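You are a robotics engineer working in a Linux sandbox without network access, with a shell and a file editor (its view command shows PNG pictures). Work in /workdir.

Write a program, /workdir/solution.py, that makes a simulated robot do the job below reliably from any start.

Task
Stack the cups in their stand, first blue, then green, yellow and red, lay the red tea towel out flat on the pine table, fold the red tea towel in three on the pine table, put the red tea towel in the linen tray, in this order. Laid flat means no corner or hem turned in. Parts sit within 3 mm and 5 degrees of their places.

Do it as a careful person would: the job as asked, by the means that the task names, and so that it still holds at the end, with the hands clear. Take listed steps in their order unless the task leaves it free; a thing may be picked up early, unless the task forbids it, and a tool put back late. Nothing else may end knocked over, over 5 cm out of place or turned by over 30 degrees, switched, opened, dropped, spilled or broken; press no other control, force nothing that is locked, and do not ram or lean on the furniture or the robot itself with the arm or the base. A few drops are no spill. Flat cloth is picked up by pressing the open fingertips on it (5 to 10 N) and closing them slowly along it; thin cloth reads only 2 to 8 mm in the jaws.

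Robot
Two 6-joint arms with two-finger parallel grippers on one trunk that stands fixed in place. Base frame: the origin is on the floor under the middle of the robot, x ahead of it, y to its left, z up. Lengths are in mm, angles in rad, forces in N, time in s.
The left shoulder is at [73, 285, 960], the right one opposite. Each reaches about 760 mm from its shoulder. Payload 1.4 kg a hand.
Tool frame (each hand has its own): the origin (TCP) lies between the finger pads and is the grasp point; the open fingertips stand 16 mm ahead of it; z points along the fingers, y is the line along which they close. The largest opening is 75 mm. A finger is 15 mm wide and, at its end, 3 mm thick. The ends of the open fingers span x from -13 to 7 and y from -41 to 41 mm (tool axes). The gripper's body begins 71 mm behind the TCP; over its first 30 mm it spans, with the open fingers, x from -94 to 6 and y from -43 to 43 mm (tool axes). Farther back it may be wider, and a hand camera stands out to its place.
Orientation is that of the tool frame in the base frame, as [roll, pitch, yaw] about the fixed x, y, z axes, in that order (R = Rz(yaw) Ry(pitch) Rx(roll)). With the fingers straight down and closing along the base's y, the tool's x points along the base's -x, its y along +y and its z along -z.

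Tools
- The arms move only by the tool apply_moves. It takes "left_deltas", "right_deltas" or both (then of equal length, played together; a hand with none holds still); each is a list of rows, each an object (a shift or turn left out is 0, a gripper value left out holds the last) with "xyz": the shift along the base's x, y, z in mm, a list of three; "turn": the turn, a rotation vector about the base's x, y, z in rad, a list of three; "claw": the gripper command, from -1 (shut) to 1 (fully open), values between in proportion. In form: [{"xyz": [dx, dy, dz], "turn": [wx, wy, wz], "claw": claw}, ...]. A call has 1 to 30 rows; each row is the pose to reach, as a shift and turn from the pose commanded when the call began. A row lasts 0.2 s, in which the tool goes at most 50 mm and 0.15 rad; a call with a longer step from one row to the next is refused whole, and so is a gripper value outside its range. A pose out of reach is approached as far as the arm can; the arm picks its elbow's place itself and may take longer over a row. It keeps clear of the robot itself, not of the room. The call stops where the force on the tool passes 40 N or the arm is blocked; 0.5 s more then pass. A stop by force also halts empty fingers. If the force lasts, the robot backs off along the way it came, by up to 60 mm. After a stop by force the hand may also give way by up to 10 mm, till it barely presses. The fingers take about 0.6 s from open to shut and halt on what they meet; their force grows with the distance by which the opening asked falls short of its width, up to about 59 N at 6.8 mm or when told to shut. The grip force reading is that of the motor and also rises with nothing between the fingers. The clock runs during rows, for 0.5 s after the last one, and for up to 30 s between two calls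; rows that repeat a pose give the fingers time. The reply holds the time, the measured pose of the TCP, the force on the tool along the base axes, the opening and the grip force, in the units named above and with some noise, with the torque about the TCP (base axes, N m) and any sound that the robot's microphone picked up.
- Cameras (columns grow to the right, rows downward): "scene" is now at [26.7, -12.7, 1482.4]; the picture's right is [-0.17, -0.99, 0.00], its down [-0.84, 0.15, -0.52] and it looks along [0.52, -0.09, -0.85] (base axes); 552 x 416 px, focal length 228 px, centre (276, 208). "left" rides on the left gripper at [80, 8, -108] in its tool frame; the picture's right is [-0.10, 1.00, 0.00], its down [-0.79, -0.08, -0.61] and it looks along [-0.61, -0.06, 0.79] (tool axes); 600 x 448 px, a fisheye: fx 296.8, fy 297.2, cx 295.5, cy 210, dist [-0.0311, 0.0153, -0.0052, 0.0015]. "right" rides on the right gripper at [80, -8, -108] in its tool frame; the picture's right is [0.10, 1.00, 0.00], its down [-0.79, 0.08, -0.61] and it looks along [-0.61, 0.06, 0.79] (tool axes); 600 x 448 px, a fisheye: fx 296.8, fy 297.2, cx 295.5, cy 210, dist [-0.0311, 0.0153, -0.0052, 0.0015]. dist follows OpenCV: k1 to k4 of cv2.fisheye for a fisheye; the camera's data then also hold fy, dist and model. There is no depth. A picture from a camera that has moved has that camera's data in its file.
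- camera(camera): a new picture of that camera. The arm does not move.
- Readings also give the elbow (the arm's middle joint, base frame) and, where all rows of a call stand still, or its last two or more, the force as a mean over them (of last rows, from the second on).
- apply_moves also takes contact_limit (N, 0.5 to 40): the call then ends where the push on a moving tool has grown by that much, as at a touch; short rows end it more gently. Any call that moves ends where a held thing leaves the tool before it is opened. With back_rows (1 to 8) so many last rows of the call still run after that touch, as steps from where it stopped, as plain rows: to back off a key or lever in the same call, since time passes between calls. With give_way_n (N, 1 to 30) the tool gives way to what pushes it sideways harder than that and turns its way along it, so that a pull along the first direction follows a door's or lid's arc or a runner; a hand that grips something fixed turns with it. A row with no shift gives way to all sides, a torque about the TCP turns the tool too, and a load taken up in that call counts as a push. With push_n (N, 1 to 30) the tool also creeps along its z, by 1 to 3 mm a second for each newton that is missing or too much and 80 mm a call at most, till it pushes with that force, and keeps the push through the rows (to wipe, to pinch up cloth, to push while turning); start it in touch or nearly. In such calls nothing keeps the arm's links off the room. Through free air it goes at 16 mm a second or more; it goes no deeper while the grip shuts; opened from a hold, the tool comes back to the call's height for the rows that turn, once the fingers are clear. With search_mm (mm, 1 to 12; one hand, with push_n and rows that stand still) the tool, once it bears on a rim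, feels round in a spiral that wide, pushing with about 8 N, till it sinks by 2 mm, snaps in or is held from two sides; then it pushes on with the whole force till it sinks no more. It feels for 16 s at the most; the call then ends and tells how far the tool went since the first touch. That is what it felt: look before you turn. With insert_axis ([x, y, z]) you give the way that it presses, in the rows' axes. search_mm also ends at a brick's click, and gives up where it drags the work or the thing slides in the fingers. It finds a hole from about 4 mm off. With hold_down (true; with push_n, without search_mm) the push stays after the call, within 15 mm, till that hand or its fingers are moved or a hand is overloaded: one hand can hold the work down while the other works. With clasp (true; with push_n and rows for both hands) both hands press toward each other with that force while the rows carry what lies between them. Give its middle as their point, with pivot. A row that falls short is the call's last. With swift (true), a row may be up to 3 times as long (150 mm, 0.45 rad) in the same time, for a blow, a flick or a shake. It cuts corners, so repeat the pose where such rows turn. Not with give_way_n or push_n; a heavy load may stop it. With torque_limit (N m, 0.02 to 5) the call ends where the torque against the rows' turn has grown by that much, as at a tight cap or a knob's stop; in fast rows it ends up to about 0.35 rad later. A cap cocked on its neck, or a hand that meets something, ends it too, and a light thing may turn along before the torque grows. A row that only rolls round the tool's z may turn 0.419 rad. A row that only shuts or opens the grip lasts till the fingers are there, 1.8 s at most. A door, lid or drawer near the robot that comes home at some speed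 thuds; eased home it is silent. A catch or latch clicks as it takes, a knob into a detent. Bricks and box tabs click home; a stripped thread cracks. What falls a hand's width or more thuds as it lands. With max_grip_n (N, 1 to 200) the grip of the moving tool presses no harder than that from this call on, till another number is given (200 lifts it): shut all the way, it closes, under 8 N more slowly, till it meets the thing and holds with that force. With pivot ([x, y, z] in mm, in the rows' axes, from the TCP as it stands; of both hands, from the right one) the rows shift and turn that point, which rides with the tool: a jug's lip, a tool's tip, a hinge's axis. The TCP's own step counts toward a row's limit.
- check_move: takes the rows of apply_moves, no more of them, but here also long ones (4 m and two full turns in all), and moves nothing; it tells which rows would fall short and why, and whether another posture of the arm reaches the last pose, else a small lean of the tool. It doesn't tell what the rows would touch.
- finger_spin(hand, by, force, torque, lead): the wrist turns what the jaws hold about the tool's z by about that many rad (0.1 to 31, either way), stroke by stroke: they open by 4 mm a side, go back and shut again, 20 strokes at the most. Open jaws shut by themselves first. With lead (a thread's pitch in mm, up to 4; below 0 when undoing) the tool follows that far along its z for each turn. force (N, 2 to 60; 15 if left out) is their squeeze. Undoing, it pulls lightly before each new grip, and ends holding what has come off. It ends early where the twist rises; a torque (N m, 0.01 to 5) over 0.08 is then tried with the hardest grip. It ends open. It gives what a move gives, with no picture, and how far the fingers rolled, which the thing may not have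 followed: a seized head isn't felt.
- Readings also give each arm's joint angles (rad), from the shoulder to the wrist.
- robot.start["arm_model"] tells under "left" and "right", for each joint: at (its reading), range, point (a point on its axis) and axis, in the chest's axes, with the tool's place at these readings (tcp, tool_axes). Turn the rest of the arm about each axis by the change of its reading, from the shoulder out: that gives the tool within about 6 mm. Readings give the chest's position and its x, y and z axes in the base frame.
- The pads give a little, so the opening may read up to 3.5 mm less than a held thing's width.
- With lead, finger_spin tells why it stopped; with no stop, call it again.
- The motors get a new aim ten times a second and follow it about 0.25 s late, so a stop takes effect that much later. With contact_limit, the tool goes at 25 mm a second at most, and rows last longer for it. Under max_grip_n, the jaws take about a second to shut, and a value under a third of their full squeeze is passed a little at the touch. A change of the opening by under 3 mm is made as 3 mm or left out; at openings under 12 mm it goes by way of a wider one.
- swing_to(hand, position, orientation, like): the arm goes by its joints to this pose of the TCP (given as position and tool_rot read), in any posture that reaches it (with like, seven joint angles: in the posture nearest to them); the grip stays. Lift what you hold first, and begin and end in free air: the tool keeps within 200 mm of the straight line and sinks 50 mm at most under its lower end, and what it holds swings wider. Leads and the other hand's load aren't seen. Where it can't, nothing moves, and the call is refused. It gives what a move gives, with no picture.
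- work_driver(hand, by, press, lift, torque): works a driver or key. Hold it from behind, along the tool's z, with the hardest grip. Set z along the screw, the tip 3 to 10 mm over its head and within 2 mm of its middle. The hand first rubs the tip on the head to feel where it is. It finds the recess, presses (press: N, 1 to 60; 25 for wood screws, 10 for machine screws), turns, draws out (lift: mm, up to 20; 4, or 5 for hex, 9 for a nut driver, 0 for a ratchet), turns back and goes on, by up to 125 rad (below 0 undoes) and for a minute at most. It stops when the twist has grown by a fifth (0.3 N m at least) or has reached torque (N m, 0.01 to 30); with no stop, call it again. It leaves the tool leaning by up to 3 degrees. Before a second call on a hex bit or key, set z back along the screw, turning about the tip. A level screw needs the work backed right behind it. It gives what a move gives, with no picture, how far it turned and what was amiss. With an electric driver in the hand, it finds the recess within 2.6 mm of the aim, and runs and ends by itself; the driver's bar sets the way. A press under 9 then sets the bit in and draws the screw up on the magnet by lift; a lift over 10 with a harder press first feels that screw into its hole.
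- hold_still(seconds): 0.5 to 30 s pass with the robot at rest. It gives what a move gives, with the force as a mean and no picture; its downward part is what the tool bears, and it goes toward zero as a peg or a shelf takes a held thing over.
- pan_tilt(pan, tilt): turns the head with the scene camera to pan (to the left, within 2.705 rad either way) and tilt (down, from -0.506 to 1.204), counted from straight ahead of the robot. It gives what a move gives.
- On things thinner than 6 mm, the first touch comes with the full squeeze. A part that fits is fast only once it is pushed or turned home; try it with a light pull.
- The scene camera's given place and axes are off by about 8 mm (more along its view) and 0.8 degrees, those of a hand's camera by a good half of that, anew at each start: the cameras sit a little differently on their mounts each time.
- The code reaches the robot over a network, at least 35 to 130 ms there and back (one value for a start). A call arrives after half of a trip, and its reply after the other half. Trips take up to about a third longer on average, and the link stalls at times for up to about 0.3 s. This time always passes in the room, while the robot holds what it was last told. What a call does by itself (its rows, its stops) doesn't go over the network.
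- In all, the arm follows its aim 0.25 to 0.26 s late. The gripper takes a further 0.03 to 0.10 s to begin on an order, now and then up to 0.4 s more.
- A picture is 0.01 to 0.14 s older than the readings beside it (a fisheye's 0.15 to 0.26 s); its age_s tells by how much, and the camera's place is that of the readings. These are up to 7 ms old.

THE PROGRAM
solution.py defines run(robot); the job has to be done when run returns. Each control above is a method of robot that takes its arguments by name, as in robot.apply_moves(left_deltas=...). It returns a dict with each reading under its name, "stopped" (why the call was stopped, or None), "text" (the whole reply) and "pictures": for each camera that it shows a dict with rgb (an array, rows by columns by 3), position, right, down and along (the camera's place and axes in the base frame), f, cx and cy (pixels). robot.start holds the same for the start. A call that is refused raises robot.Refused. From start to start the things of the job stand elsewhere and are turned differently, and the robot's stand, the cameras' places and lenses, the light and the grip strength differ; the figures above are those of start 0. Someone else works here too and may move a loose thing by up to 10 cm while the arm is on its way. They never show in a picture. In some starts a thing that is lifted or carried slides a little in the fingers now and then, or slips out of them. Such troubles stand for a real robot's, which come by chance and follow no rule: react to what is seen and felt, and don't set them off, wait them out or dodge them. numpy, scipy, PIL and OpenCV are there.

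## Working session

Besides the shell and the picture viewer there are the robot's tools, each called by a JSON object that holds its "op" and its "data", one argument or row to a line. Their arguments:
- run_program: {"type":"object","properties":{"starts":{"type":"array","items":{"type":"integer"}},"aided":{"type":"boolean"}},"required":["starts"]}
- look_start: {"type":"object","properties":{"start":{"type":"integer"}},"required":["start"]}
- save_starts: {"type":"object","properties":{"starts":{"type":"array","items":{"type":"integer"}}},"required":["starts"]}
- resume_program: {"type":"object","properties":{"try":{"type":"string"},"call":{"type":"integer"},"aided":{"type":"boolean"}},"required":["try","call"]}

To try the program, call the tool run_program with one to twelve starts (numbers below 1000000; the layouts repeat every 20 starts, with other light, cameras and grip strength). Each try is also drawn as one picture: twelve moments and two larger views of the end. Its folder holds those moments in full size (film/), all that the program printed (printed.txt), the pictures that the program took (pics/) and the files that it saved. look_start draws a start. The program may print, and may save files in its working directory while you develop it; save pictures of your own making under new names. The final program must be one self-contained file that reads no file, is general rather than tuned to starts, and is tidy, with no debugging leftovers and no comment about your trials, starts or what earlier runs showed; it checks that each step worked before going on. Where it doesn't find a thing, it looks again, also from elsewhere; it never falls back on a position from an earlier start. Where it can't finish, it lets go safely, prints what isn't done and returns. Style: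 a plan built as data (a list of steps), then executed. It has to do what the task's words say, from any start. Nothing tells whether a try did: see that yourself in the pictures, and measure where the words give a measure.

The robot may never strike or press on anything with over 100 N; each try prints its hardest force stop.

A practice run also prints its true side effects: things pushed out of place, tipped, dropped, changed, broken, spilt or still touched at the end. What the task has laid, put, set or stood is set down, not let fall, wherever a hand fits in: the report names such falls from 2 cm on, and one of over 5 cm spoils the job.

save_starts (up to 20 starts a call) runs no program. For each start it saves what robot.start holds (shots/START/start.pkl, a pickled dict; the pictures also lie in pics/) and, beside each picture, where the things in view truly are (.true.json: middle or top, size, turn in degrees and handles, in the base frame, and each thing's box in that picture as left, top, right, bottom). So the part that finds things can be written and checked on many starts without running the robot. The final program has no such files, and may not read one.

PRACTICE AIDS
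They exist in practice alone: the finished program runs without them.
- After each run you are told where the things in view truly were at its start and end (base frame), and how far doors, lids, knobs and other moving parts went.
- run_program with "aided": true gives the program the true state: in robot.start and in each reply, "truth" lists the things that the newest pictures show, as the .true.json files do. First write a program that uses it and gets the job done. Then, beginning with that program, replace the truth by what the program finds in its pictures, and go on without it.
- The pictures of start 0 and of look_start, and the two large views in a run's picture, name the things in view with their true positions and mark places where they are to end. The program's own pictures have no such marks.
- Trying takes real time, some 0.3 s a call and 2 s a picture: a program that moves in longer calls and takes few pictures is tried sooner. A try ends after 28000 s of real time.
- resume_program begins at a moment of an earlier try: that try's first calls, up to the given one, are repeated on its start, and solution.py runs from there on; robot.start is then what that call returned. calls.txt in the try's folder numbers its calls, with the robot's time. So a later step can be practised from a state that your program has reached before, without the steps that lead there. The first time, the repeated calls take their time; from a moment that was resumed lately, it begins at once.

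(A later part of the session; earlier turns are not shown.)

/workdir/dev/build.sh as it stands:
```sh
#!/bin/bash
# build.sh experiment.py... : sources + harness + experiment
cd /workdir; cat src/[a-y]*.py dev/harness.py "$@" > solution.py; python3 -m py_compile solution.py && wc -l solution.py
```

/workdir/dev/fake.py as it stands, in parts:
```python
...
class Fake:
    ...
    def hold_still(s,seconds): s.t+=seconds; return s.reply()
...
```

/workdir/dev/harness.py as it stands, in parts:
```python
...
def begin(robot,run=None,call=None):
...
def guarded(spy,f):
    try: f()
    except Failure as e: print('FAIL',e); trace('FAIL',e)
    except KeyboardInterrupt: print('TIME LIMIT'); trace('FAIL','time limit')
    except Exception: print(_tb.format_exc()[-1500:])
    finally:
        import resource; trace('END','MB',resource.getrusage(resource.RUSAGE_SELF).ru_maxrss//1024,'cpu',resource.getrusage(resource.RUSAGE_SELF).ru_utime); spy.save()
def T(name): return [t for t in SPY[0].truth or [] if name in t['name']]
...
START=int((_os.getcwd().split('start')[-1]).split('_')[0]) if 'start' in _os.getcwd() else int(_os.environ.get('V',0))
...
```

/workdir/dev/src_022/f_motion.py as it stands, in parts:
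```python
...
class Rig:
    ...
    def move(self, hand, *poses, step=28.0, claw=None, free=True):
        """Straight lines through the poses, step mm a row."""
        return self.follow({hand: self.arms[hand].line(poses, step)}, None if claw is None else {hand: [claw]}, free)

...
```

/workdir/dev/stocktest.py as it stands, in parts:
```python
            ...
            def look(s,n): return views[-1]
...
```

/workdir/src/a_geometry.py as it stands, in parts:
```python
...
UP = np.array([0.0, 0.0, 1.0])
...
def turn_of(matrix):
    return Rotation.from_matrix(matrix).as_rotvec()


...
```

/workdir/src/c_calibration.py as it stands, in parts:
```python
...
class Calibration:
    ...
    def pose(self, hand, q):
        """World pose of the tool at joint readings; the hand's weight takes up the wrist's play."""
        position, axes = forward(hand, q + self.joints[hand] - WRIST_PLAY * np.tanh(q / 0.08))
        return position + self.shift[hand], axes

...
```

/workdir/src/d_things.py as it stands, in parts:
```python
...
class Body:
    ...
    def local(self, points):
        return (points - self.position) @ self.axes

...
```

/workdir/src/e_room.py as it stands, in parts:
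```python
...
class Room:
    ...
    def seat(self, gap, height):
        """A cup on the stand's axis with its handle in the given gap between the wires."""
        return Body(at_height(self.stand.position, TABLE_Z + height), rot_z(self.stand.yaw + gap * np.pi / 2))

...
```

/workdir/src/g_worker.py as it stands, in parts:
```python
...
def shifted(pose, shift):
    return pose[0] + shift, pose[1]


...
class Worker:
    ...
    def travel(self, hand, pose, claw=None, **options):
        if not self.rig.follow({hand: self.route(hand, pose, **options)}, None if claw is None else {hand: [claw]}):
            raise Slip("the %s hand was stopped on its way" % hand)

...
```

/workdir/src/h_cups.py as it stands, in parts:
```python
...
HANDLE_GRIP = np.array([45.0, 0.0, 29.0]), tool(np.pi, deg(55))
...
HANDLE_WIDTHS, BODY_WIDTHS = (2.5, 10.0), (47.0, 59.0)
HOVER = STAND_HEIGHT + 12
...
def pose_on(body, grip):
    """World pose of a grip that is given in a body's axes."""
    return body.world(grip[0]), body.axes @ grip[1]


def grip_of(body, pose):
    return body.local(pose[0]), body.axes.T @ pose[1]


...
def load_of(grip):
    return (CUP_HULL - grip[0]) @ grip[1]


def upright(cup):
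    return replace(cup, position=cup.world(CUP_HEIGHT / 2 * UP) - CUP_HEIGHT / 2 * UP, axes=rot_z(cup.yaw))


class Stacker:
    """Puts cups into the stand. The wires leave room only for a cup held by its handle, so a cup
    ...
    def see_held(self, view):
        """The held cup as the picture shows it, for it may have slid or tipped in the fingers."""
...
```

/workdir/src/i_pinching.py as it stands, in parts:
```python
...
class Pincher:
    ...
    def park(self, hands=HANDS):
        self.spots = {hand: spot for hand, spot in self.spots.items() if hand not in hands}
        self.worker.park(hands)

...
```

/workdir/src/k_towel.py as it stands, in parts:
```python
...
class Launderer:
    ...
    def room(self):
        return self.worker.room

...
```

```bash
cd /workdir; cat src/d_things.py
```

```text
# ---------------------------------------------------------------- cups, stand, board and tray

CUP_CHROMA = {"blue": (-0.29, -0.5), "green": (-0.63, 0.63), "yellow": (0.3, 1.6), "red": (1.1, 0.25)}
NEUTRAL_CHROMA = np.array([0.12, 0.25])
CUP_RADIUS, CUP_HEIGHT, CUP_PITCH, HANDLE_TUBE = 27.0, 46.0, 39.0, 2.7
HANDLE_LINE = np.array([[r, 0, z] for r, z in ((29, 38.5), (33, 38.5), (37, 38.2), (41, 36.5), (43.5, 33), (44.3, 29),
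                                               (44.3, 25), (43.5, 21.5), (41, 18.3), (37, 16.8), (33, 16.5), (29, 16.5))])
STAND_RADIUS, STAND_FLOOR, STAND_HEIGHT, WIRE_RADIUS = 40.0, 6.0, 151.0, 2.0
WIRE_PROFILE = ((6.0, 32.0), (135.0, 32.0), (151.0, 36.5))
BOARD_HALF, BOARD_TOP = np.array([95.0, 90.0]), TABLE_Z + 8
TRAY_HALF, TRAY_FLOOR, TRAY_TOP = np.array([175.0, 100.0]), TABLE_Z + 6, TABLE_Z + 35


def first(findings):
    return next(filter(None, findings), None)


def rings(profile, count=48):
    """Points on a surface of revolution given as (radius, height) pairs."""
    angles = np.linspace(0, 2 * np.pi, count, endpoint=False)
    return np.vstack([np.c_[r * np.cos(angles), r * np.sin(angles), np.full(count, z)] for r, z in profile])


CUP_BODY = rings(((21.5, 0), (22.8, 1.3), (26, 7), (26.6, 8.5), (26.6, 45), (25.7, 46)))
CUP_MOUTH = rings(((24.3, 45.2),))
HANDLE_TURNS = deg(np.arange(0, 360, 2))
STAND_DISC = rings(((39.5, 0), (40, 1), (40, 4), (38, 6)))
TRAY_HULL = np.vstack([rings(((12, 2), (12, 34)), 16) + corner for corner in box((163, -163), (88, -88), [0])])


def wire_points(heights):
    """Points of the stand's four wires at the given heights, in the stand's axes."""
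    radii = np.interp(heights, *np.transpose(WIRE_PROFILE))
    return np.array([heading(np.pi / 4 + k * np.pi / 2) * radii[:, None] + UP * heights[:, None] for k in range(4)])


@dataclass
class Body:
    """A cup or the stand: the middle of its foot and its axes. A cup's x points to its handle,
    the stand's x to a gap between two wires. match is the share of its outline that was seen."""
    position: np.ndarray
    axes: np.ndarray = field(default_factory=lambda: np.eye(3))
    match: float = 0.0

    def world(self, points):
        return self.position + np.asarray(points, float) @ self.axes.T

    def local(self, points):
        return (points - self.position) @ self.axes

    @property
    def yaw(self):
        return bearing(self.axes[:, 0])

    @property
    def tilt(self):
        return float(np.arccos(np.clip(self.axes[2, 2], -1, 1)))


@dataclass
class Cup(Body):
    """votes holds, for each of HANDLE_TURNS about the cup's axis, the evidence that the handle is there."""
    votes: np.ndarray = field(default_factory=lambda: np.zeros(len(HANDLE_TURNS)))

    def voted(self, scores):
        """The cup turned to its handle, with new evidence added to the faded old."""
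        votes = self.votes / max(self.votes.max() / 0.6, 1) + ndimage.gaussian_filter1d(scores, 1.5, mode="wrap")
        best = votes.argmax()
        return replace(self, axes=self.axes @ rot_z(HANDLE_TURNS[best]), votes=np.roll(votes, -best))

    @property
    def sure(self):
        return self.votes[0] - self.votes[np.abs(wrap(HANDLE_TURNS)) > deg(30)].max() > 0.15


@derived
def colour_score(view, colour):
    """Per pixel, from 0 to 1: how much it looks like the glaze of that cup."""
    target = np.array(CUP_CHROMA[colour]) - NEUTRAL_CHROMA
    along, across = np.moveaxis((view.chroma - NEUTRAL_CHROMA) @ np.array([target, [target[1], -target[0]]]).T, 2, 0)
    return ramp((along - np.abs(across)) / (target @ target), 0.1, 0.7)


def redness(view):
    return view.chroma[..., 0] - view.chroma[..., 1]


@derived
def greyness(view):
    """Per pixel, 1 on grey things and 0 on the pine top or anything more colourful."""
    grid = Slab(np.array([500.0, 0.0]), 0.0, np.array([200.0, 450.0]), TABLE_Z).grid(12.0)
    strength = length(view.chroma - [0.03, 0.06]).astype(np.float32)
    seen = view.look(strength, grid[view.sees(grid)])
    wood = np.clip(np.median(seen), 0.2, 0.45) if len(seen) > 50 else 0.37
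    return 1 - ramp(strength / wood, 0.3, 0.95)


def plan_of(views, image_of, grid, heights):
    """Plan view of the table: at each cell the least score over the heights, averaged over the views."""
    total, weight = 0, 1e-3
    for view in views:
        layers = [np.dstack([grid[..., :2], np.full(grid.shape[:2], z)]) for z in heights]
        seen = np.all([view.sees(layer) for layer in layers], 0) * unit(view.position - grid)[..., 2] ** 2
        total = total + seen * np.min([view.look(image_of(view), layer) for layer in layers], 0)
        weight = weight + seen
    return total / weight, weight > 0.05


def find_spots(plan, grid, inner, gap, outer):
    """Up to three cells where a disc of high scores stands out from the ring round it, the clearest first."""
    step = length(grid[1, 0] - grid[0, 0])
    span = np.arange(-int(outer / step), int(outer / step) + 1) * step
    radius = np.hypot(*np.meshgrid(span, span))
    disc, ring = radius <= inner, (radius >= gap) & (radius <= outer)
    contrast = cv2.filter2D(plan.astype(np.float32), -1, (disc / disc.sum() - ring / ring.sum()).astype(np.float32))
    peaks = (contrast > 0.15) & (contrast == ndimage.maximum_filter(contrast, len(span) // 2))
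    return grid[peaks][np.argsort(-contrast[peaks])][:3]


def outline(view, points, count):
    """Evenly spaced world points on the outline of a convex body, their pixels and outward normals."""
    pixels = view.project(points)
    order = cv2.convexHull(pixels.astype(np.float32), returnPoints=False).ravel()
    order = np.r_[order, order[0]]
    sides = np.diff(pixels[order], axis=0)
    way = np.r_[0, np.cumsum(length(sides))]
    spots = (np.arange(count) + 0.5) * way[-1] / count
    found = np.array([np.interp(spots, way, points[order, k]) for k in range(3)]).T
    tangents = unit(sides[np.searchsorted(way, spots) - 1])
    return found, view.project(found), np.c_[tangents[:, 1], -tangents[:, 0]]


def probe(pixels, normals, reach):
    offsets = np.arange(-reach, reach + 0.1, 0.25)
    return offsets, pixels[:, None] + offsets[:, None] * normals[:, None]


def outline_marks(view, image, clear, points, reach, least=0.25, count=72):
    """Where the image drops across a convex body's outline: world points, pixels found, normals."""
    found, pixels, normals = outline(view, points, count)
    offsets, probes = probe(pixels, normals, reach)
    width = (1.2 + reach / 8) * normals[:, None]
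    drop = sample(image, probes - width) - sample(image, probes + width)
    drop *= (sample(clear, probes - width) > 0.99) * (sample(clear, probes + width) > 0.99)
    offset, strength = strongest_step(drop, offsets)
    keep = (strength > least) & (sample(clear, pixels) > 0.99)
    return found[keep], (pixels + offset[:, None] * normals)[keep], normals[keep], (sample(clear, pixels) > 0.99).sum()


def fit_body(prior, spread, views, marks_of, reaches=(7.0, 4.0, 2.0, 1.5), pivot=None):
    """Moves a body till its model agrees with the marks found in the views.

    spread holds the prior's uncertainty along and about the body's own axes; reaches are in mm."""
    pivot = np.zeros(3) if pivot is None else pivot

    def moved(scaled):
        change = scaled * spread
        turn = rot(change[3:])
        return Body(prior.world(change[:3] + pivot - turn @ pivot), prior.axes @ turn)

    def misses(scaled, marks):
        body = moved(scaled)
        return np.concatenate([((v.project(body.world(points)) - pixels) * normals).sum(1)
                               for v, (points, pixels, normals) in zip(views, marks)])

    def residuals(scaled, marks, scale):
        miss = misses(scaled, marks)
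        return np.r_[scaled, 0.7 * np.sign(miss) * np.sqrt(np.log1p((miss / scale) ** 2))]

    scaled = np.zeros(6)
    for reach in reaches:
        body, marks, possible = moved(scaled), [], 0
        for view in views:
            size = view.focal[0] / length(body.position - view.position)
            points, pixels, normals, count = marks_of(view, body, max(2.0, reach * size))
            marks.append((body.local(points), pixels, normals))
            possible += count
        scaled = least_squares(residuals, scaled, args=(marks, max(0.7, reach / 3)), max_nfev=8).x
    body = moved(scaled)
    body.match = float((np.abs(misses(scaled, marks)) < max(1.5, 1.2 * size)).sum() / max(possible, 30))
    return body


@derived
def likeness(view, colour):
    """Per pixel, rising towards the colour of that cup; its steps show on any background."""
    return -length(view.chroma - CUP_CHROMA[colour])


def cup_marks(colour):
    """Marks on a cup's outline and on the edge of its shaded inside."""
    def marks(view, cup, reach):
        outer = outline_marks(view, likeness(view, colour), view.clear, cup.world(CUP_BODY), reach, 0.1, 48)
        if unit(view.position - cup.world(CUP_HEIGHT * UP)) @ cup.axes[:, 2] < 0.15:
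            return outer
        inner = outline_marks(view, -view.light, view.clear, cup.world(CUP_MOUTH), min(reach, 5.0), 0.1)
        return [np.vstack(pair) for pair in zip(outer[:3], inner[:3])] + [outer[3] + inner[3]]
    return marks


def shift_to_mouth(cup, colour, view, doubt):
    """The cup moved level to where its mouth fits the picture best."""
    span = np.arange(-doubt, doubt + 0.1, 1.0)
    shifts = np.dstack(np.meshgrid(span, span, 0.0)).reshape(-1, 1, 3)

    def on_ring(image, radius):
        return view.look(image, cup.world(rings(((radius, CUP_HEIGHT),), 32)) + shifts)

    glaze, like = colour_score(view, colour), likeness(view, colour)
    step = np.clip(on_ring(view.light, 25.5) - on_ring(view.light, 21.5), -0.1, 0.3)
    step += 0.5 * np.clip(on_ring(like, 25.0) - on_ring(like, 30.0), -0.1, 0.3) + 0.2 * on_ring(glaze, 21.5)
    best = (step * on_ring(view.clear, 25.0)).mean(1).argmax()
    return Body(cup.position + shifts[best, 0], cup.axes)


def handle_scores(cup, view):
    """For each turn of the cup, how well its handle would lie on a thin strip in the picture:
    one of the wall's colour beside the cup, or one of any shade in front of it."""
    size = view.focal[0] / length(cup.position - view.position)
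    line = np.array([HANDLE_LINE[1:-1] @ rot_z(turn).T for turn in HANDLE_TURNS])
    points = cup.world(line).reshape(-1, 3)
    tangents = unit(np.gradient(line, axis=1) @ cup.axes.T).reshape(-1, 3)
    pixels, normals = view.normals(points, np.stack([tangents, tangents], 1))
    image = blur(view.features(), 0.3 + 0.5 * size)
    body = view.cover(cup.world(CUP_BODY))
    wall = body & ~view.cover(cup.world(CUP_MOUTH), 2)
    glaze = np.median(image[wall if wall.sum() > 20 else body], 0)
    middle, left, right = (sample(image, pixels + side * (1.3 * HANDLE_TUBE * size + 1.5) * normals) for side in (0, 1, -1))
    ridge, way = middle - (left + right) / 2, glaze - (left + right) / 2
    beside = ((ridge * unit(way)).sum(1) - 0.3 * np.abs(((left - right) * unit(way)).sum(1))) / np.maximum(length(way), 0.25)
    before = 10 * length(ridge) - 3 * length(left - right)
    is_beside = sample(view.clear * ~view.cover(cup.world(CUP_BODY), int(1 + size)), pixels)
    is_before = sample(view.clear * ndimage.binary_erosion(wall, np.ones((3, 3))), pixels)
    is_before *= cup.local(points)[:, :2] @ cup.local(view.position)[:2] > 0
    scores = is_beside * (np.clip(beside, 0, 0.7) - 0.17) + 0.5 * is_before * (np.clip(before, 0, 0.7) - 0.25)
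    return scores.reshape(line.shape[:2]).mean(1) * min(size, 2.0)


def fit_cup(cup, colour, view, doubt, tilt=0.06):
    """A cup's pose in one view, searched round the given one; its turn is kept."""
    cup = shift_to_mouth(cup, colour, view, doubt)
    spread = np.r_[4.0, 4.0, 3.0, tilt, tilt, 1e-4]
    return fit_body(cup, spread, [view], cup_marks(colour), (3.0, 2.0, 1.5), CUP_HEIGHT * UP)


def fit_side(cup, colour, view):
    """A cup's pose in a close view from the side, where its shaded wall may show little of its colour."""
    image = view.features()
    like = -length(image - np.median(image[view.cover(cup.world(CUP_BODY)) & (view.clear > 0)], 0)).astype(np.float32)

    def marks(view, body, reach):
        return outline_marks(view, like, view.clear, body.world(CUP_BODY), reach, 0.1, 48)

    fit = fit_cup(cup, colour, view, 0.0, 0.04)
    if fit.match > 0.55:
        return fit
    return fit_body(cup, np.r_[2.0, 4.0, 3.0, 0.04, 0.04, 1e-4], [view], marks, (5.0, 3.0, 2.0, 1.5), CUP_HEIGHT * UP)


def cup_at(spot, colour, views):
    """The cup that the hands' views show near a spot, the nearest views counting most; or None."""
    rough = Body(at_height(spot, TABLE_Z + 3))
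    views = [view for view in views if view.fisheye and view.sees(rough.world(CUP_BODY)).mean() > 0.8]
    fits = [fit_cup(rough, colour, view, 14.0) for view in views]
    weights = np.array([(300 / length(view.position - rough.position)) ** 4 for view in views])
    matches = np.array([fit.match for fit in fits])
    match = weights @ matches / (weights.sum() + 0.05)
    trace("cup_at", colour, spot, match, np.sort(matches).round(2).tolist())
    if match < 0.6:
        return None
    weights *= matches > 0.5
    mouth = np.average([fit.world(CUP_HEIGHT * UP) for fit in fits], 0, weights)
    axis = unit(np.average([fit.axes[:, 2] for fit in fits], 0, weights))
    cup = Cup(mouth - CUP_HEIGHT * axis, rot(np.cross(UP, axis)), match)
    return cup.voted(sum(handle_scores(fit, view) for view, fit in zip(views, fits) if fit.match > 0.5))


def cup_spots(colour, views, table, height=0.0):
    """Where a cup may be whose foot is so high above the table."""
    grid = table.grid(4.0, -30.0)
    plan, _ = plan_of(views, lambda view: colour_score(view, colour), grid, TABLE_Z + height + np.array([36, 48]))
    return find_spots(plan, grid, 24, 38, 52)


def find_cup(colour, views, table):
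    """A cup anywhere on the table, if need be only as a spot of its colour; or None."""
    spots = cup_spots(colour, views, table)
    return first(cup_at(spot, colour, views) for spot in spots) or first(Cup(spot + 3 * UP) for spot in spots)


def shows_cup(views, colour, place, least=0.6):
    """Whether the mouth of a cup at that place has its colour, in those views that take it in."""
    mouth = place + rings(((14, CUP_HEIGHT), (21, CUP_HEIGHT)), 12)
    fills = [view.look(colour_score(view, colour), mouth[view.sees(mouth)]).mean()
             for view in views if view.sees(mouth).mean() > 0.3]
    trace("fill", colour, [round(float(f), 2) for f in fills])
    return bool(np.median(fills) > least) if fills else None


def seat_height(storey):
    return STAND_FLOOR + CUP_PITCH * storey


def shows_walls(views, colours, place):
    """Whether there is a tinge of these colours, one above the other, on a pile at that place."""
    def tinge(view, storey, colour):
        toward = CUP_RADIUS * unit(level(view.position - place))
        wall = [place + toward @ rot_z(turn) + (seat_height(storey) + z) * UP
                for turn, z in product((-0.5, 0, 0.5), (6, 16, 26, 36, 46))]
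        return np.percentile(view.look(colour_score(view, colour), np.array(wall)), 80)

    trace("tinge", place, [round(float(max(tinge(view, *cup) for view in views)), 2) for cup in enumerate(colours)])
    return all(max(tinge(view, *cup) for view in views) > 0.1 for cup in enumerate(colours))


@derived
def thin_things(view):
    """Per pixel, from 0 to 1: how much it stands out from the broad background, as a wire does."""
    off = blur(np.log(view.rgb + np.float32(8)) - np.log(cv2.medianBlur(view.rgb, 25) + np.float32(8)), 0.7)
    contrast = np.abs(off.mean(2)) + 1.5 * np.abs(off[..., 0] - off[..., 2])
    return ramp(cv2.morphologyEx(contrast, cv2.MORPH_CLOSE, np.ones((1, 3))), 0.05, 0.3)


def wire_scores(view, stands, clear):
    """For each candidate pose of the stand, how well its wires lie on thin things in the picture."""
    wires = wire_points(np.arange(18.0, STAND_HEIGHT, 5.0)).reshape(-1, 3)
    points = np.array([stand.world(wires) for stand in stands])
    aside = unit(np.cross(stands[0].position - view.position, UP))
    pixel = length(stands[0].position - view.position) / view.focal[0]
    thin = thin_things(view)
    on = np.mean([view.look(thin, points + share * WIRE_RADIUS * aside) for share in (-0.6, 0, 0.6)], 0)
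    off = np.minimum(*[view.look(thin, points + side * (WIRE_RADIUS + 2 * pixel) * aside) for side in (1, -1)])
    return ((on - off) * view.look(clear, points)).mean(1)


def clear_of(view, hidden):
    """1 where a picture shows neither the hand nor any of the convex point sets."""
    clear = view.clear.copy()
    for points in hidden:
        clear[view.cover(points, 3)] = 0
    return clear


def fit_wires(stand, views, hidden, shifts, turns):
    """The stand moved by the best of the shifts (in its own axes) and turns."""
    changes = list(product(shifts, turns))
    stands = [Body(stand.world(shift), stand.axes @ rot_z(turn)) for shift, turn in changes]
    scores = sum(wire_scores(view, stands, clear_of(view, hidden)) for view in views) / len(views)
    weights = np.exp((scores - scores.max()) / 0.006)
    best = stands[scores.argmax()]
    weights *= [abs(wrap(other.yaw - best.yaw)) < 0.15 for other in stands]
    turn = np.average([wrap(other.yaw - best.yaw) for other in stands], 0, weights)
    return Body(np.average([other.position for other in stands], 0, weights), best.axes @ rot_z(turn), scores.max())


def fit_disc(stand, view, hidden):
    """The stand's place by the rim of its grey disc."""
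    clear = clear_of(view, hidden)

    def marks(view, body, reach):
        return outline_marks(view, greyness(view), clear, body.world(STAND_DISC), reach)

    return fit_body(stand, np.r_[6.0, 6.0, 2.0, 1e-4, 1e-4, 1e-4], [view], marks, (15.0, 6.0, 3.0, 2.0))


def stand_spots(views, table, colours):
    """Where the stand may be: under the pile of these cups or, without any, at a grey disc."""
    if colours:
        spots = cup_spots(colours[-1], views, table, seat_height(len(colours) - 1))
        return [spot for spot in spots if shows_walls(views, colours[:-1], spot)]
    grid = table.grid(3.0, 8.0)
    plan, seen = plan_of(views, greyness, grid, [TABLE_Z + STAND_FLOOR])
    return find_spots(plan * seen, grid, 38, 45, 60)


def stand_at(spot, views, hidden, storeys):
    """The stand that the hands' views show near a spot, with so many cups in it; or None."""
    rough = Body(at_height(spot, TABLE_Z))
    views = [view for view in views if view.fisheye and view.sees(rough.world(STAND_DISC)).mean() > 0.7]
    views = sorted(views, key=lambda view: length(view.position - rough.position))[:5]
    pile = [rough.world(CUP_BODY + seat_height(storey) * UP) for storey in range(storeys)]
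    fits = [fit_disc(rough, view, hidden + pile) for view in views]
    trace("stand_at", spot, *fits)
    if not fits or np.median([fit.match for fit in fits]) < 0.4:
        return None
    turns = deg(np.arange(0, 90, 1.5))
    scores = sum(wire_scores(view, [Body(fit.position, rot_z(turn)) for turn in turns], clear_of(view, hidden))
                 for view, fit in zip(views, fits))
    turn = turns[ndimage.gaussian_filter1d(scores, 1.5, mode="wrap").argmax()]
    return Body(np.median([fit.position for fit in fits], 0), rot_z(turn), np.median([fit.match for fit in fits]))


def find_stand(views, table, hidden, colours):
    """The stand anywhere on the table, or None."""
    return first(stand_at(spot, views, hidden, len(colours)) for spot in stand_spots(views, table, colours))


def find_slab(view, image, table, half, top):
    """The board or the tray: the rectangle of its size that the image fills best."""
    grid = table.grid(4.0, -40.0)
    plan = view.look(image, np.dstack([grid[..., :2], np.full(grid.shape[:2], top)])) * (table.outside(grid) < -6)
    span = np.arange(-55, 56) * 4.0
    cells = np.dstack(np.meshgrid(span, span, 0.0, indexing="ij"))
    best = (-np.inf, None)
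    for yaw in deg(np.arange(-90, 90, 2)):
        outside = Slab(np.zeros(2), yaw, half, top).outside(cells)
        inner, ring = (outside < 0) & (outside > -25), (outside > 0) & (outside < 20)
        contrast = cv2.filter2D(plan.astype(np.float32), -1, (inner / inner.sum() - ring / ring.sum()).astype(np.float32))
        index = np.unravel_index(contrast.argmax(), contrast.shape)
        if contrast[index] > best[0]:
            best = (contrast[index], Slab(grid[index][:2], table.yaw + yaw, half, top))
    return best[1] if best[0] > 0.25 else None


def find_board(view, table):
    return find_slab(view, greyness(view), table, BOARD_HALF, BOARD_TOP)


def find_tray(view, table, least=0.4):
    """The tray is darker than the pine round it, and brown; None if its outline is not clear."""
    grid = table.grid(8.0, 10.0)
    dark = ramp(np.percentile(view.look(view.light, grid), 60) - view.light, 0.2, 0.55)
    brown = 1 - ramp(length(view.chroma - [0.48, 0.49]), 0.25, 0.4)
    tray = find_slab(view, dark * brown, table, TRAY_HALF, (TRAY_FLOOR + TRAY_TOP) / 2)
    if tray is None:
        return None
    clear = view.clear * (redness(view) < 0.3)

    def marks(view, body, reach):
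        return outline_marks(view, -view.light, clear, body.world(TRAY_HULL), reach, 0.15, 120)

    body = Body(at_height(tray.centre, TABLE_Z), rot_z(tray.yaw))
    body = fit_body(body, np.r_[10.0, 10.0, 1e-4, 1e-4, 1e-4, 0.05], [view], marks, (22.0, 14.0, 8.0))
    clearly = body.match * view.sees(body.world(TRAY_HULL)).mean() > least
    return Slab(body.position[:2], body.yaw, TRAY_HALF, TRAY_TOP) if clearly else None
```

```bash
cd /workdir; cat src/e_room.py src/a_geometry.py; sed -n 1,176p src/b_view.py
```

```text
# ---------------------------------------------------------------- free space

CELL, HEAP_TOP = 4.0, 84.0
MOUNT_FRONT, MOUNT_TOP, ROOM_LEFT = 140.0, 925.0, 660.0
CUP_HULL = np.vstack([rings(((12, 0), (22, 0), (27, 7), (27, 46), (14, 46)), 36), HANDLE_LINE + [2.5, 0, 2.5]])


@lru_cache(maxsize=None)
def hand_points(opening):
    """Points all over the hand, in tool axes."""
    points = np.vstack([lattice(part, 10.0) for part in gripper_parts(opening)])
    return points[np.unique(np.round(points / 5), axis=0, return_index=True)[1]]


def carried(pose, points):
    return pose[0] + points @ pose[1].T


def cloth_mask(view):
    """1 where the picture shows red things, the towel's pale stripes included."""
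    red = cv2.morphologyEx((redness(view) > 0.2).astype(np.float32), cv2.MORPH_OPEN, np.ones((2, 2), np.uint8))
    size = 15 if view.fisheye else 7
    return cv2.morphologyEx(red, cv2.MORPH_CLOSE, cv2.getStructuringElement(cv2.MORPH_ELLIPSE, (size, size)))


class Room:
    """Where the things on the table are, and the space that they leave for the hands.

    cups holds the loose cups; stacked tells, for those in the stand, the gap that the handle is in."""

    def __init__(self, table):
        self.table, self.board, self.tray, self.stand = table, None, None, None
        self.cups, self.stacked = {}, {}
        self.grid = Slab(np.array([450.0, 0.0]), 0.0, np.array([500.0, 850.0]), TABLE_Z).grid(CELL)
        self.heap = np.zeros(self.grid.shape[:2])

    def seat(self, gap, height):
        """A cup on the stand's axis with its handle in the given gap between the wires."""
        return Body(at_height(self.stand.position, TABLE_Z + height), rot_z(self.stand.yaw + gap * np.pi / 2))

    def pile(self):
        return {colour: self.seat(gap, seat_height(storey)) for storey, (colour, gap) in enumerate(self.stacked.items())}

    def all_cups(self):
        return {**self.cups, **self.pile()}

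    def move_stand(self, stand):
        """Takes over a new place of the stand, unless it only repeats what closer looks have shown."""
        old = self.stand or stand
        turn = wrap(4 * (stand.yaw - old.yaw)) / 4
        moved = length(level(stand.position - old.position)) > 7 or abs(turn) > deg(10)
        self.stand = Body(stand.position, rot_z(old.yaw + turn)) if moved else old

    def cells(self, points):
        index = np.round((points[..., :2] - self.grid[0, 0, :2]) / CELL).astype(int)
        return tuple(np.moveaxis(np.clip(index, 0, np.array(self.heap.shape) - 1), -1, 0))

    def floor(self, points):
        """Height of the table, the board or the tray's floor under points."""
        on_board, in_tray = (slab is not None and slab.outside(points) < 0 for slab in (self.board, self.tray))
        return np.where(on_board, BOARD_TOP, np.where(in_tray, TRAY_FLOOR, TABLE_Z))

    def heights(self, without=(), margin=8.0, wary=False):
        """Map of how high things stand, each widened by the margin; with wary, wherever the stand
        may have been moved to counts as taken."""
        heights = np.where(self.table.outside(self.grid) < 0, self.floor(self.grid), 0.0)
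        heights[self.table.local(self.grid)[..., 0] > TABLE_HALF[0] + 10] = 2000
        heights[self.grid[..., 1] > ROOM_LEFT] = 2000
        heights[(self.grid[..., 0] < MOUNT_FRONT) & (np.abs(self.grid[..., 1]) < 400)] = MOUNT_TOP
        if self.tray and "tray" not in without:
            outside = self.tray.outside(self.grid)
            heights[outside < 6] = np.where(outside > -14, TRAY_TOP, TRAY_FLOOR)[outside < 6]
        if "towel" not in without:
            heights = np.maximum(heights, np.where(self.heap > 0, TABLE_Z + self.heap, 0))
        solids = [cup.world(CUP_HULL) for colour, cup in self.cups.items() if colour not in without]
        if self.stand and "stand" not in without:
            solids += [cup.world(CUP_HULL) for cup in self.pile().values()]
            near = length(level(self.grid - self.stand.position)) < (STAND_RADIUS + 100 if wary else STAND_RADIUS - 2)
            heights[near] = np.maximum(heights[near], TABLE_Z + max(STAND_HEIGHT, seat_height(len(self.stacked)) + 7))
        for points in solids:
            np.maximum.at(heights, self.cells(points), points[:, 2])
        reach = int(round(margin / CELL))
        return cv2.dilate(heights, cv2.getStructuringElement(cv2.MORPH_ELLIPSE, (2 * reach + 1,) * 2))

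    def clearance(self, heights, points):
        """How far the points stay above everything."""
        return float((points[..., 2] - heights[self.cells(points)]).min())

    def find_heap(self, views):
        """Carves the towel's heap out of the views, as a map of heights."""
        layers, on_table = np.arange(4.0, HEAP_TOP, 8.0), self.table.outside(self.grid) < 30
        red, seen = np.zeros((2, len(layers), on_table.sum()))
        for view in views:
            clear, cloth = clear_of(view, [cup.world(CUP_HULL) for cup in self.all_cups().values()]), cloth_mask(view)
            for index, height in enumerate(layers):
                pixels = view.project(self.grid[on_table] + height * UP)
                shown = sample(clear, pixels) > 0.99
                red[index] += shown * sample(cloth, pixels)
                seen[index] += shown
        self.heap[:] = 0
        self.heap[on_table] = (((red > 0.8 * seen) & (seen >= 2)) * (layers[:, None] + 4)).max(0)
        self.heap *= largest(ndimage.binary_opening(self.heap > 0, iterations=2))


def largest(mask):
    """The largest connected part of a mask, its holes filled."""
    labels, count = ndimage.label(mask)
    if not count:
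        return mask > 0
    return ndimage.binary_fill_holes(labels == 1 + np.bincount(labels.ravel())[1:].argmax())
"""Stack four cups in their stand, then spread, fold and put away a tea towel.

Lengths are in mm and angles in rad. "World" poses are the robot's readings corrected by a
calibration that the program makes against the table at the start of the job.
"""
from contextlib import suppress
from dataclasses import dataclass, field, replace
from functools import lru_cache, partial, wraps
from itertools import combinations, product
from typing import Callable, NamedTuple

import cv2
import numpy as np
from scipy import ndimage
from scipy.optimize import least_squares
from scipy.spatial.distance import cdist
from scipy.spatial.transform import Rotation

HANDS = ("left", "right")
UP = np.array([0.0, 0.0, 1.0])
deg = np.radians


class Failure(Exception):
    """A step could not be done."""


class Slip(Failure):
    """A thing was not where it was thought to be, or did not stay in the fingers; worth another try."""


# ---------------------------------------------------------------- geometry

def rot(vector):
    return cv2.Rodrigues(np.asarray(vector, float))[0]


def rot_z(angle):
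    return rot([0.0, 0.0, angle])


def turn_of(matrix):
    return Rotation.from_matrix(matrix).as_rotvec()


def wrap(angle):
    return (angle + np.pi) % (2 * np.pi) - np.pi


def unit(vector):
    vector = np.asarray(vector, float)
    return vector / (np.linalg.norm(vector, axis=-1, keepdims=True) + 1e-12)


def length(vector):
    return np.linalg.norm(vector, axis=-1)


def level(vector):
    return np.asarray(vector, float) * [1, 1, 0]


def heading(angle):
    return np.array([np.cos(angle), np.sin(angle), 0.0])


def bearing(vector):
    return float(np.arctan2(vector[1], vector[0]))


def at_height(point, z):
    return np.array([point[0], point[1], z], float)


def tool(yaw, lean=0.0):
    """Tool axes with the fingers down, swung by lean towards the heading yaw (camera behind)."""
    return rot_z(yaw) @ rot([0.0, -lean, 0.0]) @ np.diag([-1.0, 1.0, -1.0])


def between(a, b, share):
    """The pose that lies the given share of the way from pose a to pose b."""
    return a[0] + share * (b[0] - a[0]), rot(share * turn_of(b[1] @ a[1].T)) @ a[1]


# ---------------------------------------------------------------- arm kinematics

SHOULDER = {"left": np.array([60.0, 300.0, 960.0]), "right": np.array([60.0, -300.0, 960.0])}
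SHOULDER_OUT, UPPER_ARM, FOREARM, FOREARM_BEND = 20.0, 264.0, 252.2, 0.2402
WRIST, HAND_ALONG, HAND_ACROSS = 73.9, 166.4, 44.0
JOINT_LOW = np.array([-2.58, -1.536, 0.42, -1.536, -1.536, -2.059])
JOINT_HIGH = np.array([2.58, 2.059, 3.054, 1.536, 1.536, 2.059])
JOINT_FRICTION = np.array([0.0067, 0.012, 0.012, 0.010, 0.007, 0.006])
SHOULDER_PLAY = 0.0027


def chain(hand, q):
    """Points on the six joint axes, those axes, and the tool's position and axes."""
    out, side = heading(q[0]), heading(q[0] + np.pi / 2)

    def link(angle):
        return np.sin(angle) * out + np.cos(angle) * UP

    pitch = q[1] + q[2] + q[3]
    shoulder = SHOULDER[hand] + SHOULDER_OUT * out
    elbow = shoulder + UPPER_ARM * link(q[1])
    wrist = elbow + FOREARM * link(q[1] + q[2] - FOREARM_BEND)
    centre = wrist + WRIST * link(pitch)
    level = link(pitch + np.pi / 2)
    z = np.cos(q[4]) * link(pitch) + np.sin(q[4]) * side
    across = np.cos(q[4]) * side - np.sin(q[4]) * link(pitch)
    x = np.cos(q[5]) * level + np.sin(q[5]) * across
    y = np.cos(q[5]) * across - np.sin(q[5]) * level
    points = np.array([SHOULDER[hand], shoulder, elbow, wrist, centre, centre])
    axes = np.array([UP, side, side, side, -level, z])
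    return points, axes, centre + HAND_ALONG * z + HAND_ACROSS * x, np.array([x, y, z]).T


def forward(hand, q):
    return chain(hand, q)[2:]


def jacobian(hand, q):
    points, axes, position, _ = chain(hand, q)
    return np.vstack([np.cross(axes, position - points).T, axes.T])


def inverse(hand, position, axes):
    """Joint angles for a tool pose; past the arm's reach the elbow angle runs out of range."""
    centre = position - HAND_ALONG * axes[:, 2] - HAND_ACROSS * axes[:, 0] - SHOULDER[hand]
    yaw = bearing(centre)
    x, _, z = (rot_z(-yaw) @ axes).T
    pitch = np.arctan2(z[0], z[2]) % (2 * np.pi)
    out = np.hypot(centre[0], centre[1]) - SHOULDER_OUT - WRIST * np.sin(pitch)
    up = centre[2] - WRIST * np.cos(pitch)
    cosine = (out ** 2 + up ** 2 - UPPER_ARM ** 2 - FOREARM ** 2) / (2 * UPPER_ARM * FOREARM)
    bend = np.arccos(np.clip(cosine, -1, 1))
    lift = np.arctan2(out, up) - np.arctan2(FOREARM * np.sin(bend), UPPER_ARM + FOREARM * np.cos(bend))
    level = np.array([np.cos(pitch), 0.0, -np.sin(pitch)])
    swing = np.arcsin(np.clip(z[1], -1, 1))
    across = np.array([-z[1] * np.sin(pitch), np.cos(swing), -z[1] * np.cos(pitch)])
    elbow = bend + FOREARM_BEND
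    return np.array([yaw, lift, elbow - max(cosine - 1, 0), pitch - lift - elbow, swing,
                     np.arctan2(x @ across, x @ level)])


def joint_margin(q):
    return float(min((q - JOINT_LOW).min(), (JOINT_HIGH - q).min()))


# ---------------------------------------------------------------- pictures

WOOD_CHROMA = np.array([0.215, 0.375])
FINGER_TIP = np.array([5.0, 39.3, 16.0])


def sample(image, pixels, outside=0.0):
    """Bilinear samples of an image at pixel positions of any shape."""
    flat = np.nan_to_num(np.asarray(pixels, np.float32), nan=-9.0).reshape(-1, 2)
    padded = np.resize(flat, (-(-len(flat) // 1024), 1024, 2))
    values = cv2.remap(image, np.clip(padded, -9, 3000), None, cv2.INTER_LINEAR,
                       borderValue=(outside,) * 4)
    return values.reshape(-1, *image.shape[2:])[:len(flat)].reshape(pixels.shape[:-1] + image.shape[2:])


def blur(image, sigma):
    return cv2.GaussianBlur(image, (0, 0), sigma)


def ramp(values, low, high):
    return np.clip((values - low) / (high - low), 0, 1).astype(np.float32)


class View:
    """One picture, with the pose of its camera in the world."""

    def __init__(self, name, picture, arm=None):
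        self.name, self.picture = name, picture
        if arm:
            self.q, self.opening, self.tool, self.read_tool = arm.q, arm.opening, arm.pose, arm.reading
        self.fisheye = picture.get("model") == "fisheye"
        self.focal = np.array([picture["f"], picture.get("fy", picture["f"])], float)
        self.centre = np.array([picture["cx"], picture["cy"]], float)
        u, _, vt = np.linalg.svd(np.array([picture[k] for k in ("right", "down", "along")], float).T)
        self.given = np.array(picture["position"], float), u @ vt
        self.position, self.axes = self.given
        self.rgb = np.asarray(picture["rgb"])
        logs = np.log(blur(self.rgb.astype(np.float32), 0.6) + 8)
        self.light = logs.mean(2)
        self.chroma = np.dstack([logs[..., 0] - logs[..., 1], logs[..., 1] - logs[..., 2]])
        self.derived = {}
        self.clear = self.lens()

    def lens(self):
        """1 where the lens shows anything."""
        rim = 1.045 * self.focal[0] if self.fisheye else np.inf
        return (length(self.pixel_grid() - self.centre) < rim).astype(np.float32)

    def pixel_grid(self):
        return np.dstack(np.meshgrid(*map(np.arange, self.light.shape[::-1]))).astype(np.float32)

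    def bent(self, angle):
        square, k = angle * angle, self.picture["dist"]
        return angle * (1 + square * (k[0] + square * (k[1] + square * (k[2] + square * k[3]))))

    def project(self, points):
        local = (np.asarray(points, float) - self.position) @ self.axes
        if not self.fisheye:
            return self.centre + self.focal * local[..., :2] / np.maximum(local[..., 2:], 1.0)
        radius = length(local[..., :2])[..., None] + 1e-9
        return self.centre + self.focal * self.bent(np.arctan2(radius, local[..., 2:])) * local[..., :2] / radius

    def own_rays(self, pixels):
        """Unit rays through pixels, in the camera's axes."""
        flat = (np.asarray(pixels, float) - self.centre) / self.focal
        depth = np.ones(flat.shape[:-1] + (1,))
        if self.fisheye:
            radius = length(flat)[..., None] + 1e-9
            angle = radius.copy()
            for _ in range(4):
                angle += radius - self.bent(angle)
            flat, depth = flat / radius * np.sin(angle), np.cos(angle)
        return unit(np.concatenate([flat, depth], -1))

    def rays(self, pixels):
        return self.own_rays(pixels) @ self.axes.T

    def on_plane(self, pixels, z):
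        rays = self.rays(pixels)
        return self.position + rays * (z - self.position[2]) / np.minimum(rays[..., 2:], -1e-3)

    def look(self, image, points, outside=0.0):
        return sample(image, self.project(points), outside)

    def sees(self, points):
        return self.look(self.clear, points) > 0.99

    def features(self):
        return np.dstack([0.7 * self.light, 1.5 * self.chroma])

    def normals(self, points, outward):
        """Pixels of outline points and the outline's unit normals there, pointing outward.

        outward holds two world vectors for each point: the tangent, and a way out of the shape."""
        pixels = self.project(points)
        tangent = unit(self.project(points + outward[:, 0]) - pixels)
        normal = np.c_[-tangent[:, 1], tangent[:, 0]]
        away = ((self.project(points + outward[:, 1]) - pixels) * normal).sum(1)
        return pixels, normal * np.where(away < 0, -1, 1)[:, None]

    def cover(self, points, grow=0):
        """Mask of the convex hull of world points."""
        mask = np.zeros(self.light.shape, np.uint8)
        pixels = np.clip(self.project(points.reshape(-1, 3)), -2000, 2000)
        cv2.fillConvexPoly(mask, cv2.convexHull(np.round(pixels * 8).astype(np.int32)), 1, shift=3)
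        return cv2.dilate(mask, np.ones((2 * grow + 1,) * 2, np.uint8)) > 0

    def mask_gripper(self, position, axes):
        """Marks the pixels that this camera's own hand covers."""
        self.clear = self.lens()
        for part in gripper_parts(self.opening)[:5]:
            self.clear[self.cover(position + lattice(part, 15.0) @ axes.T, 3)] = 0


def derived(make):
    """Lets a view keep the last two images that were made from it."""
    @wraps(make)
    def image(view, *options):
        if (make, options) not in view.derived:
            view.derived = dict([*view.derived.items(), ((make, options), make(view, *options).astype(np.float32))][-2:])
        return view.derived[make, options]
    return image


def box(xs, ys, zs):
    return np.array([[x, y, z] for x in xs for y in ys for z in zs], float)


def lattice(corners, step):
    """Points at most a step apart on all lines between the corners of a convex part."""
    lines = [np.linspace(a, b, int(length(a - b) / step) + 2) for a, b in combinations(corners, 2)]
    return np.vstack(lines)


def gripper_parts(opening):
    """Corners of the hand's convex parts in tool axes: fingers, palm, wrist, camera and its stalk."""
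    tip = np.array([[7, 0, 16], [7, 3, 16], [-3, 0, 16], [-3, 3, 16], [8, 0, -8], [7, 9, -8], [-26, 0, -8], [-26, 6, -8]])
    root = np.array([[8, 0, -8], [7, 9, -8], [-26, 0, -8], [-26, 6, -8], [9, 0, -66], [9, 27, -58], [8, 20, -36],
                     [-92, 0, -54], [-92, 24, -54]])
    fingers = [(part + [0, opening / 2, 0]) * [1, side, 1] for part in (tip, root) for side in (1, -1)]
    return fingers + [box((6, -94), (-45, 45), (-66, -88)), box((-14, -128), (-45, 45), (-140, -215)),
                      box((-14, -93), (-32, 32), (-85, -140)),
                      np.array([[x, y, z] for x, z in ((91, -107), (102, -123), (84, -140), (68, -119)) for y in (-22, 22)]),
                      box((-14, 75), (-12, 12), (-121, -129))]


def strongest_step(profiles, offsets, sharpness=0.3):
    """Where each sampled profile of edge strength peaks, and how strongly."""
    index = (profiles * np.exp(-sharpness * (offsets / offsets[-1]) ** 2)).argmax(1)
    inside = (index > 0) & (index < len(offsets) - 1)
    return offsets[index], profiles[np.arange(len(index)), index] * inside


def finger_tip_pixels(views):
    """Pixels of the open fingertips, from pictures with differing backgrounds; None if unclear."""
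    view = views[0]
    light = np.max([np.log(blur(v.rgb.astype(np.float32), 0.7).max(2) + 8) for v in views], 0)
    position, axes = view.tool
    shifts = np.dstack(np.meshgrid(*[np.arange(-14, 14.1, 0.5)] * 2)).reshape(-1, 1, 2)
    found = []
    for side in (1, -1):
        outline = np.array([[-9, -1.2, 0], [0, -1.2, 0], [0, 1.2, 0], [-2, 7.5, -17]]) * [1, side, 1]
        tip = FINGER_TIP * [1, side, 1]
        corners = view.project(position + (tip + outline) @ axes.T)
        points, normals = [], []
        for a, b, count in zip(corners, corners[1:], (10, 8, 10)):
            points += [a + (b - a) * t for t in np.linspace(0.15, 0.85, count)]
            normals += [unit([b[1] - a[1], a[0] - b[0]]) * side] * count
        points, normals = np.array(points) + shifts, 1.5 * np.array(normals)
        score = np.clip(sample(light, points + normals) - sample(light, points - normals), -0.2, 1.5).mean(1)
        if score.max() < 0.15:
            return None
        found.append(view.project(position + axes @ tip) + shifts[score.argmax(), 0])
    return np.array(found)
```

```bash
cd /workdir; cat > dev/e15.py <<'E'
CASES={139:('032_start139',119,'yellow',2),131:('032_start131',112,'yellow',1),138:('032_start138',62,'blue',1),103:('031_start103',133,'green',2)}
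def run(robot):
    run_,call,colour,gap=CASES[START]
    spy,w=begin(robot,run_,call)
    def f():
        s=Stacker(w,None); cup=upright(w.room.cups[colour]); arm=s.arm
        grip=(cup.local(arm.pose[0])*[1,0,1],HANDLE_GRIP[1]); s.held=colour,grip,HANDLE_WIDTHS
        if GRIPN: w.rig.call([{'right':(arm.aim,-1.0)}]*2,{'max_grip_n':GRIPN})
        print('opening',arm.opening,'cup',cup.position.round(),np.degrees(cup.yaw).round())
        w.rig.move('right',shifted(arm.pose,30*UP),step=10.0)
        try:
            w.travel('right',pose_on(w.room.seat(gap,HOVER+10),grip),without={colour},load=load_of(grip))
            v=w.rig.look('right'); held=s.see_held(v); print('held',held.match,grip_of(held,v.tool)[0],np.degrees(turn_of(grip_of(held,v.tool)[1]@grip[1].T)))
        except Slip as e: print(e,arm.pose[0].round())
        w.rig.robot.hold_still(seconds=2); w.park(); w.rig.look('scene')
        print([(t['centre'],t['tilt']) for t in T('stacking')])
    guarded(spy,f)
E
echo "GRIPN=15" > dev/v.py; dev/build.sh dev/v.py dev/e15.py
```

```text
2620 solution.py
```

{"op": "resume_program", "data": {
  "try": "032_start139",
  "call": 119,
  "aided": true
}}

```text
start 139: the program ran to its end; ended at 224 s after 7 calls; force stops 0; side effects: none; picture: runs/033_start139/film.png
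truly, at the start (base frame, mm): wire cup stand middle [723.0, -147.0, 815.0], turned -68.0 degrees; stacking cup middle [439.0, -391.0, 766.0], turned -61.0 degrees; stacking cup middle [372.0, -240.0, 771.0], turned -7.0 degrees; stacking cup middle [465.0, -195.0, 771.0], turned 91.0 degrees; stacking cup middle [333.0, -349.0, 767.0], turned 117.0 degrees; red tea towel middle [563.0, -15.0, 760.0], its own corners [[623.0, 65.0, 741.0], [501.0, -11.0, 741.0], [490.0, -76.0, 756.0], [671.0, -4.0, 741.0]], 23% lying open; pine table top [565.0, 30.0, 740.0], turned -90.0 degrees; linen tray top [530.0, 395.0, 746.0], turned -90.0 degrees; draining board middle [440.0, -273.0, 744.0], turned -91.0 degrees; linen tray middle [530.0, 395.0, 757.0], turned -90.0 degrees
truly, at the end (base frame, mm): wire cup stand middle [725.0, -147.0, 815.0], turned -69.0 degrees; stacking cup middle [717.0, -150.0, 769.0], turned -163.0 degrees; stacking cup middle [718.0, -151.0, 808.0], turned -158.0 degrees; stacking cup middle [395.0, -167.0, 765.0], turned -91.0 degrees; stacking cup middle [333.0, -349.0, 767.0], turned 117.0 degrees; red tea towel middle [563.0, -15.0, 760.0], its own corners [[623.0, 65.0, 741.0], [501.0, -11.0, 741.0], [490.0, -76.0, 756.0], [671.0, -4.0, 741.0]], 23% lying open; pine table top [565.0, 30.0, 740.0], turned -90.0 degrees; linen tray top [530.0, 395.0, 746.0], turned -90.0 degrees; draining board middle [440.0, -273.0, 744.0], turned -91.0 degrees; linen tray middle [530.0, 395.0, 757.0], turned -90.0 degrees
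opening 5.3 cup [ 440. -115.  747.] -179.0
the right hand was stopped on its way [ 397. -117.  912.]
[([717.0, -150.0, 769.0], 0), ([718.0, -151.0, 808.0], 0), ([395.0, -167.0, 765.0], 90), ([333.0, -349.0, 767.0], 18)]
```

```bash
cd /workdir; echo "GRIPN=25" > dev/v.py; dev/build.sh dev/v.py dev/e15.py
```

```text
2620 solution.py
```

{"op": "resume_program", "data": {
  "try": "032_start139",
  "call": 119,
  "aided": true
}}

```text
start 139: the program ran to its end; ended at 227 s after 7 calls; force stops 0; side effects: none; picture: runs/034_start139/film.png
truly, at the start (base frame, mm): wire cup stand middle [723.0, -147.0, 815.0], turned -68.0 degrees; stacking cup middle [439.0, -391.0, 766.0], turned -61.0 degrees; stacking cup middle [372.0, -240.0, 771.0], turned -7.0 degrees; stacking cup middle [465.0, -195.0, 771.0], turned 91.0 degrees; stacking cup middle [333.0, -349.0, 767.0], turned 117.0 degrees; red tea towel middle [563.0, -15.0, 760.0], its own corners [[623.0, 65.0, 741.0], [501.0, -11.0, 741.0], [490.0, -76.0, 756.0], [671.0, -4.0, 741.0]], 23% lying open; pine table top [565.0, 30.0, 740.0], turned -90.0 degrees; linen tray top [530.0, 395.0, 746.0], turned -90.0 degrees; draining board middle [440.0, -273.0, 744.0], turned -91.0 degrees; linen tray middle [530.0, 395.0, 757.0], turned -90.0 degrees
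truly, at the end (base frame, mm): wire cup stand middle [725.0, -147.0, 815.0], turned -69.0 degrees; stacking cup middle [717.0, -150.0, 769.0], turned -164.0 degrees; stacking cup middle [718.0, -151.0, 808.0], turned -159.0 degrees; stacking cup middle [717.0, -151.0, 847.0], turned -159.0 degrees; stacking cup middle [333.0, -349.0, 767.0], turned 117.0 degrees; red tea towel middle [563.0, -15.0, 760.0], its own corners [[623.0, 65.0, 741.0], [501.0, -11.0, 741.0], [490.0, -76.0, 756.0], [671.0, -4.0, 741.0]], 23% lying open; pine table top [565.0, 30.0, 740.0], turned -90.0 degrees; linen tray top [530.0, 395.0, 746.0], turned -90.0 degrees; draining board middle [440.0, -273.0, 744.0], turned -91.0 degrees; linen tray middle [530.0, 395.0, 757.0], turned -90.0 degrees; door lever middle [239.0, 822.0, 1021.0], turned to -0.0 degrees (shut 0.0, open 40.0)
truly, parts that move: door lever turns from 0 (shut) to 40 (open) degrees: -0 at the start, -0 to -0 on the way, -0 at the end
opening 5.2 cup [ 440. -115.  747.] -179.0
held 0.9354838709677419 [46.82  0.48 30.09] [ 0.05 -1.09 -0.  ]
[([717.0, -150.0, 769.0], 0), ([718.0, -151.0, 808.0], 0), ([717.0, -151.0, 847.0], 0), ([333.0, -349.0, 767.0], 18)]
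```

```bash
cd /workdir; echo "GRIPN=15" > dev/v.py; dev/build.sh dev/v.py dev/e15.py
```

```text
2620 solution.py
```

{"op": "resume_program", "data": {
  "try": "032_start131",
  "call": 112,
  "aided": true
}}

```text
start 131: the program ran to its end; ended at 226 s after 7 calls; force stops 0; side effects: none; picture: runs/035_start131/film.png
truly, at the start (base frame, mm): wire cup stand middle [675.0, -100.0, 815.0], turned 167.0 degrees; stacking cup middle [679.0, -258.0, 763.0], turned 97.0 degrees; stacking cup middle [577.0, -351.0, 763.0], turned 8.0 degrees; stacking cup middle [503.0, -226.0, 771.0], turned 22.0 degrees; stacking cup middle [372.0, -207.0, 771.0], turned 22.0 degrees; red tea towel middle [480.0, 133.0, 758.0], its own corners [[474.0, 227.0, 741.0], [431.0, 89.0, 742.0], [471.0, 36.0, 758.0], [564.0, 210.0, 742.0]], 21% lying open; pine table top [515.0, 80.0, 740.0], turned -90.0 degrees; linen tray top [480.0, 445.0, 746.0], turned -90.0 degrees; draining board middle [418.0, -288.0, 744.0], turned -112.0 degrees; linen tray middle [480.0, 445.0, 757.0], turned -90.0 degrees
truly, at the end (base frame, mm): wire cup stand middle [678.0, -100.0, 815.0], turned 167.0 degrees; stacking cup middle [669.0, -98.0, 769.0], turned 171.0 degrees; stacking cup middle [670.0, -97.0, 808.0], turned 166.0 degrees; stacking cup middle [352.0, -329.0, 769.0], turned 146.0 degrees; stacking cup middle [372.0, -207.0, 771.0], turned 22.0 degrees; red tea towel middle [480.0, 133.0, 758.0], its own corners [[474.0, 227.0, 741.0], [431.0, 89.0, 742.0], [471.0, 36.0, 758.0], [564.0, 210.0, 742.0]], 21% lying open; pine table top [515.0, 80.0, 740.0], turned -90.0 degrees; linen tray top [480.0, 445.0, 746.0], turned -90.0 degrees; draining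 board middle [418.0, -288.0, 744.0], turned -112.0 degrees; linen tray middle [480.0, 445.0, 757.0], turned -90.0 degrees
opening 5.3 cup [ 467. -248.  752.] -147.0
the right hand was stopped on its way [ 437. -272.  938.]
[([669.0, -98.0, 769.0], 0), ([670.0, -97.0, 808.0], 0), ([352.0, -329.0, 769.0], 90), ([372.0, -207.0, 771.0], 0)]
```

```bash
cd /workdir; sed -i 's/^        except Slip as e: print(e,arm.pose\[0\].round())/            return\n&/' dev/e15.py; echo "GRIPN=25" > dev/v.py; dev/build.sh dev/v.py dev/e15.py
```

```text
2621 solution.py
```

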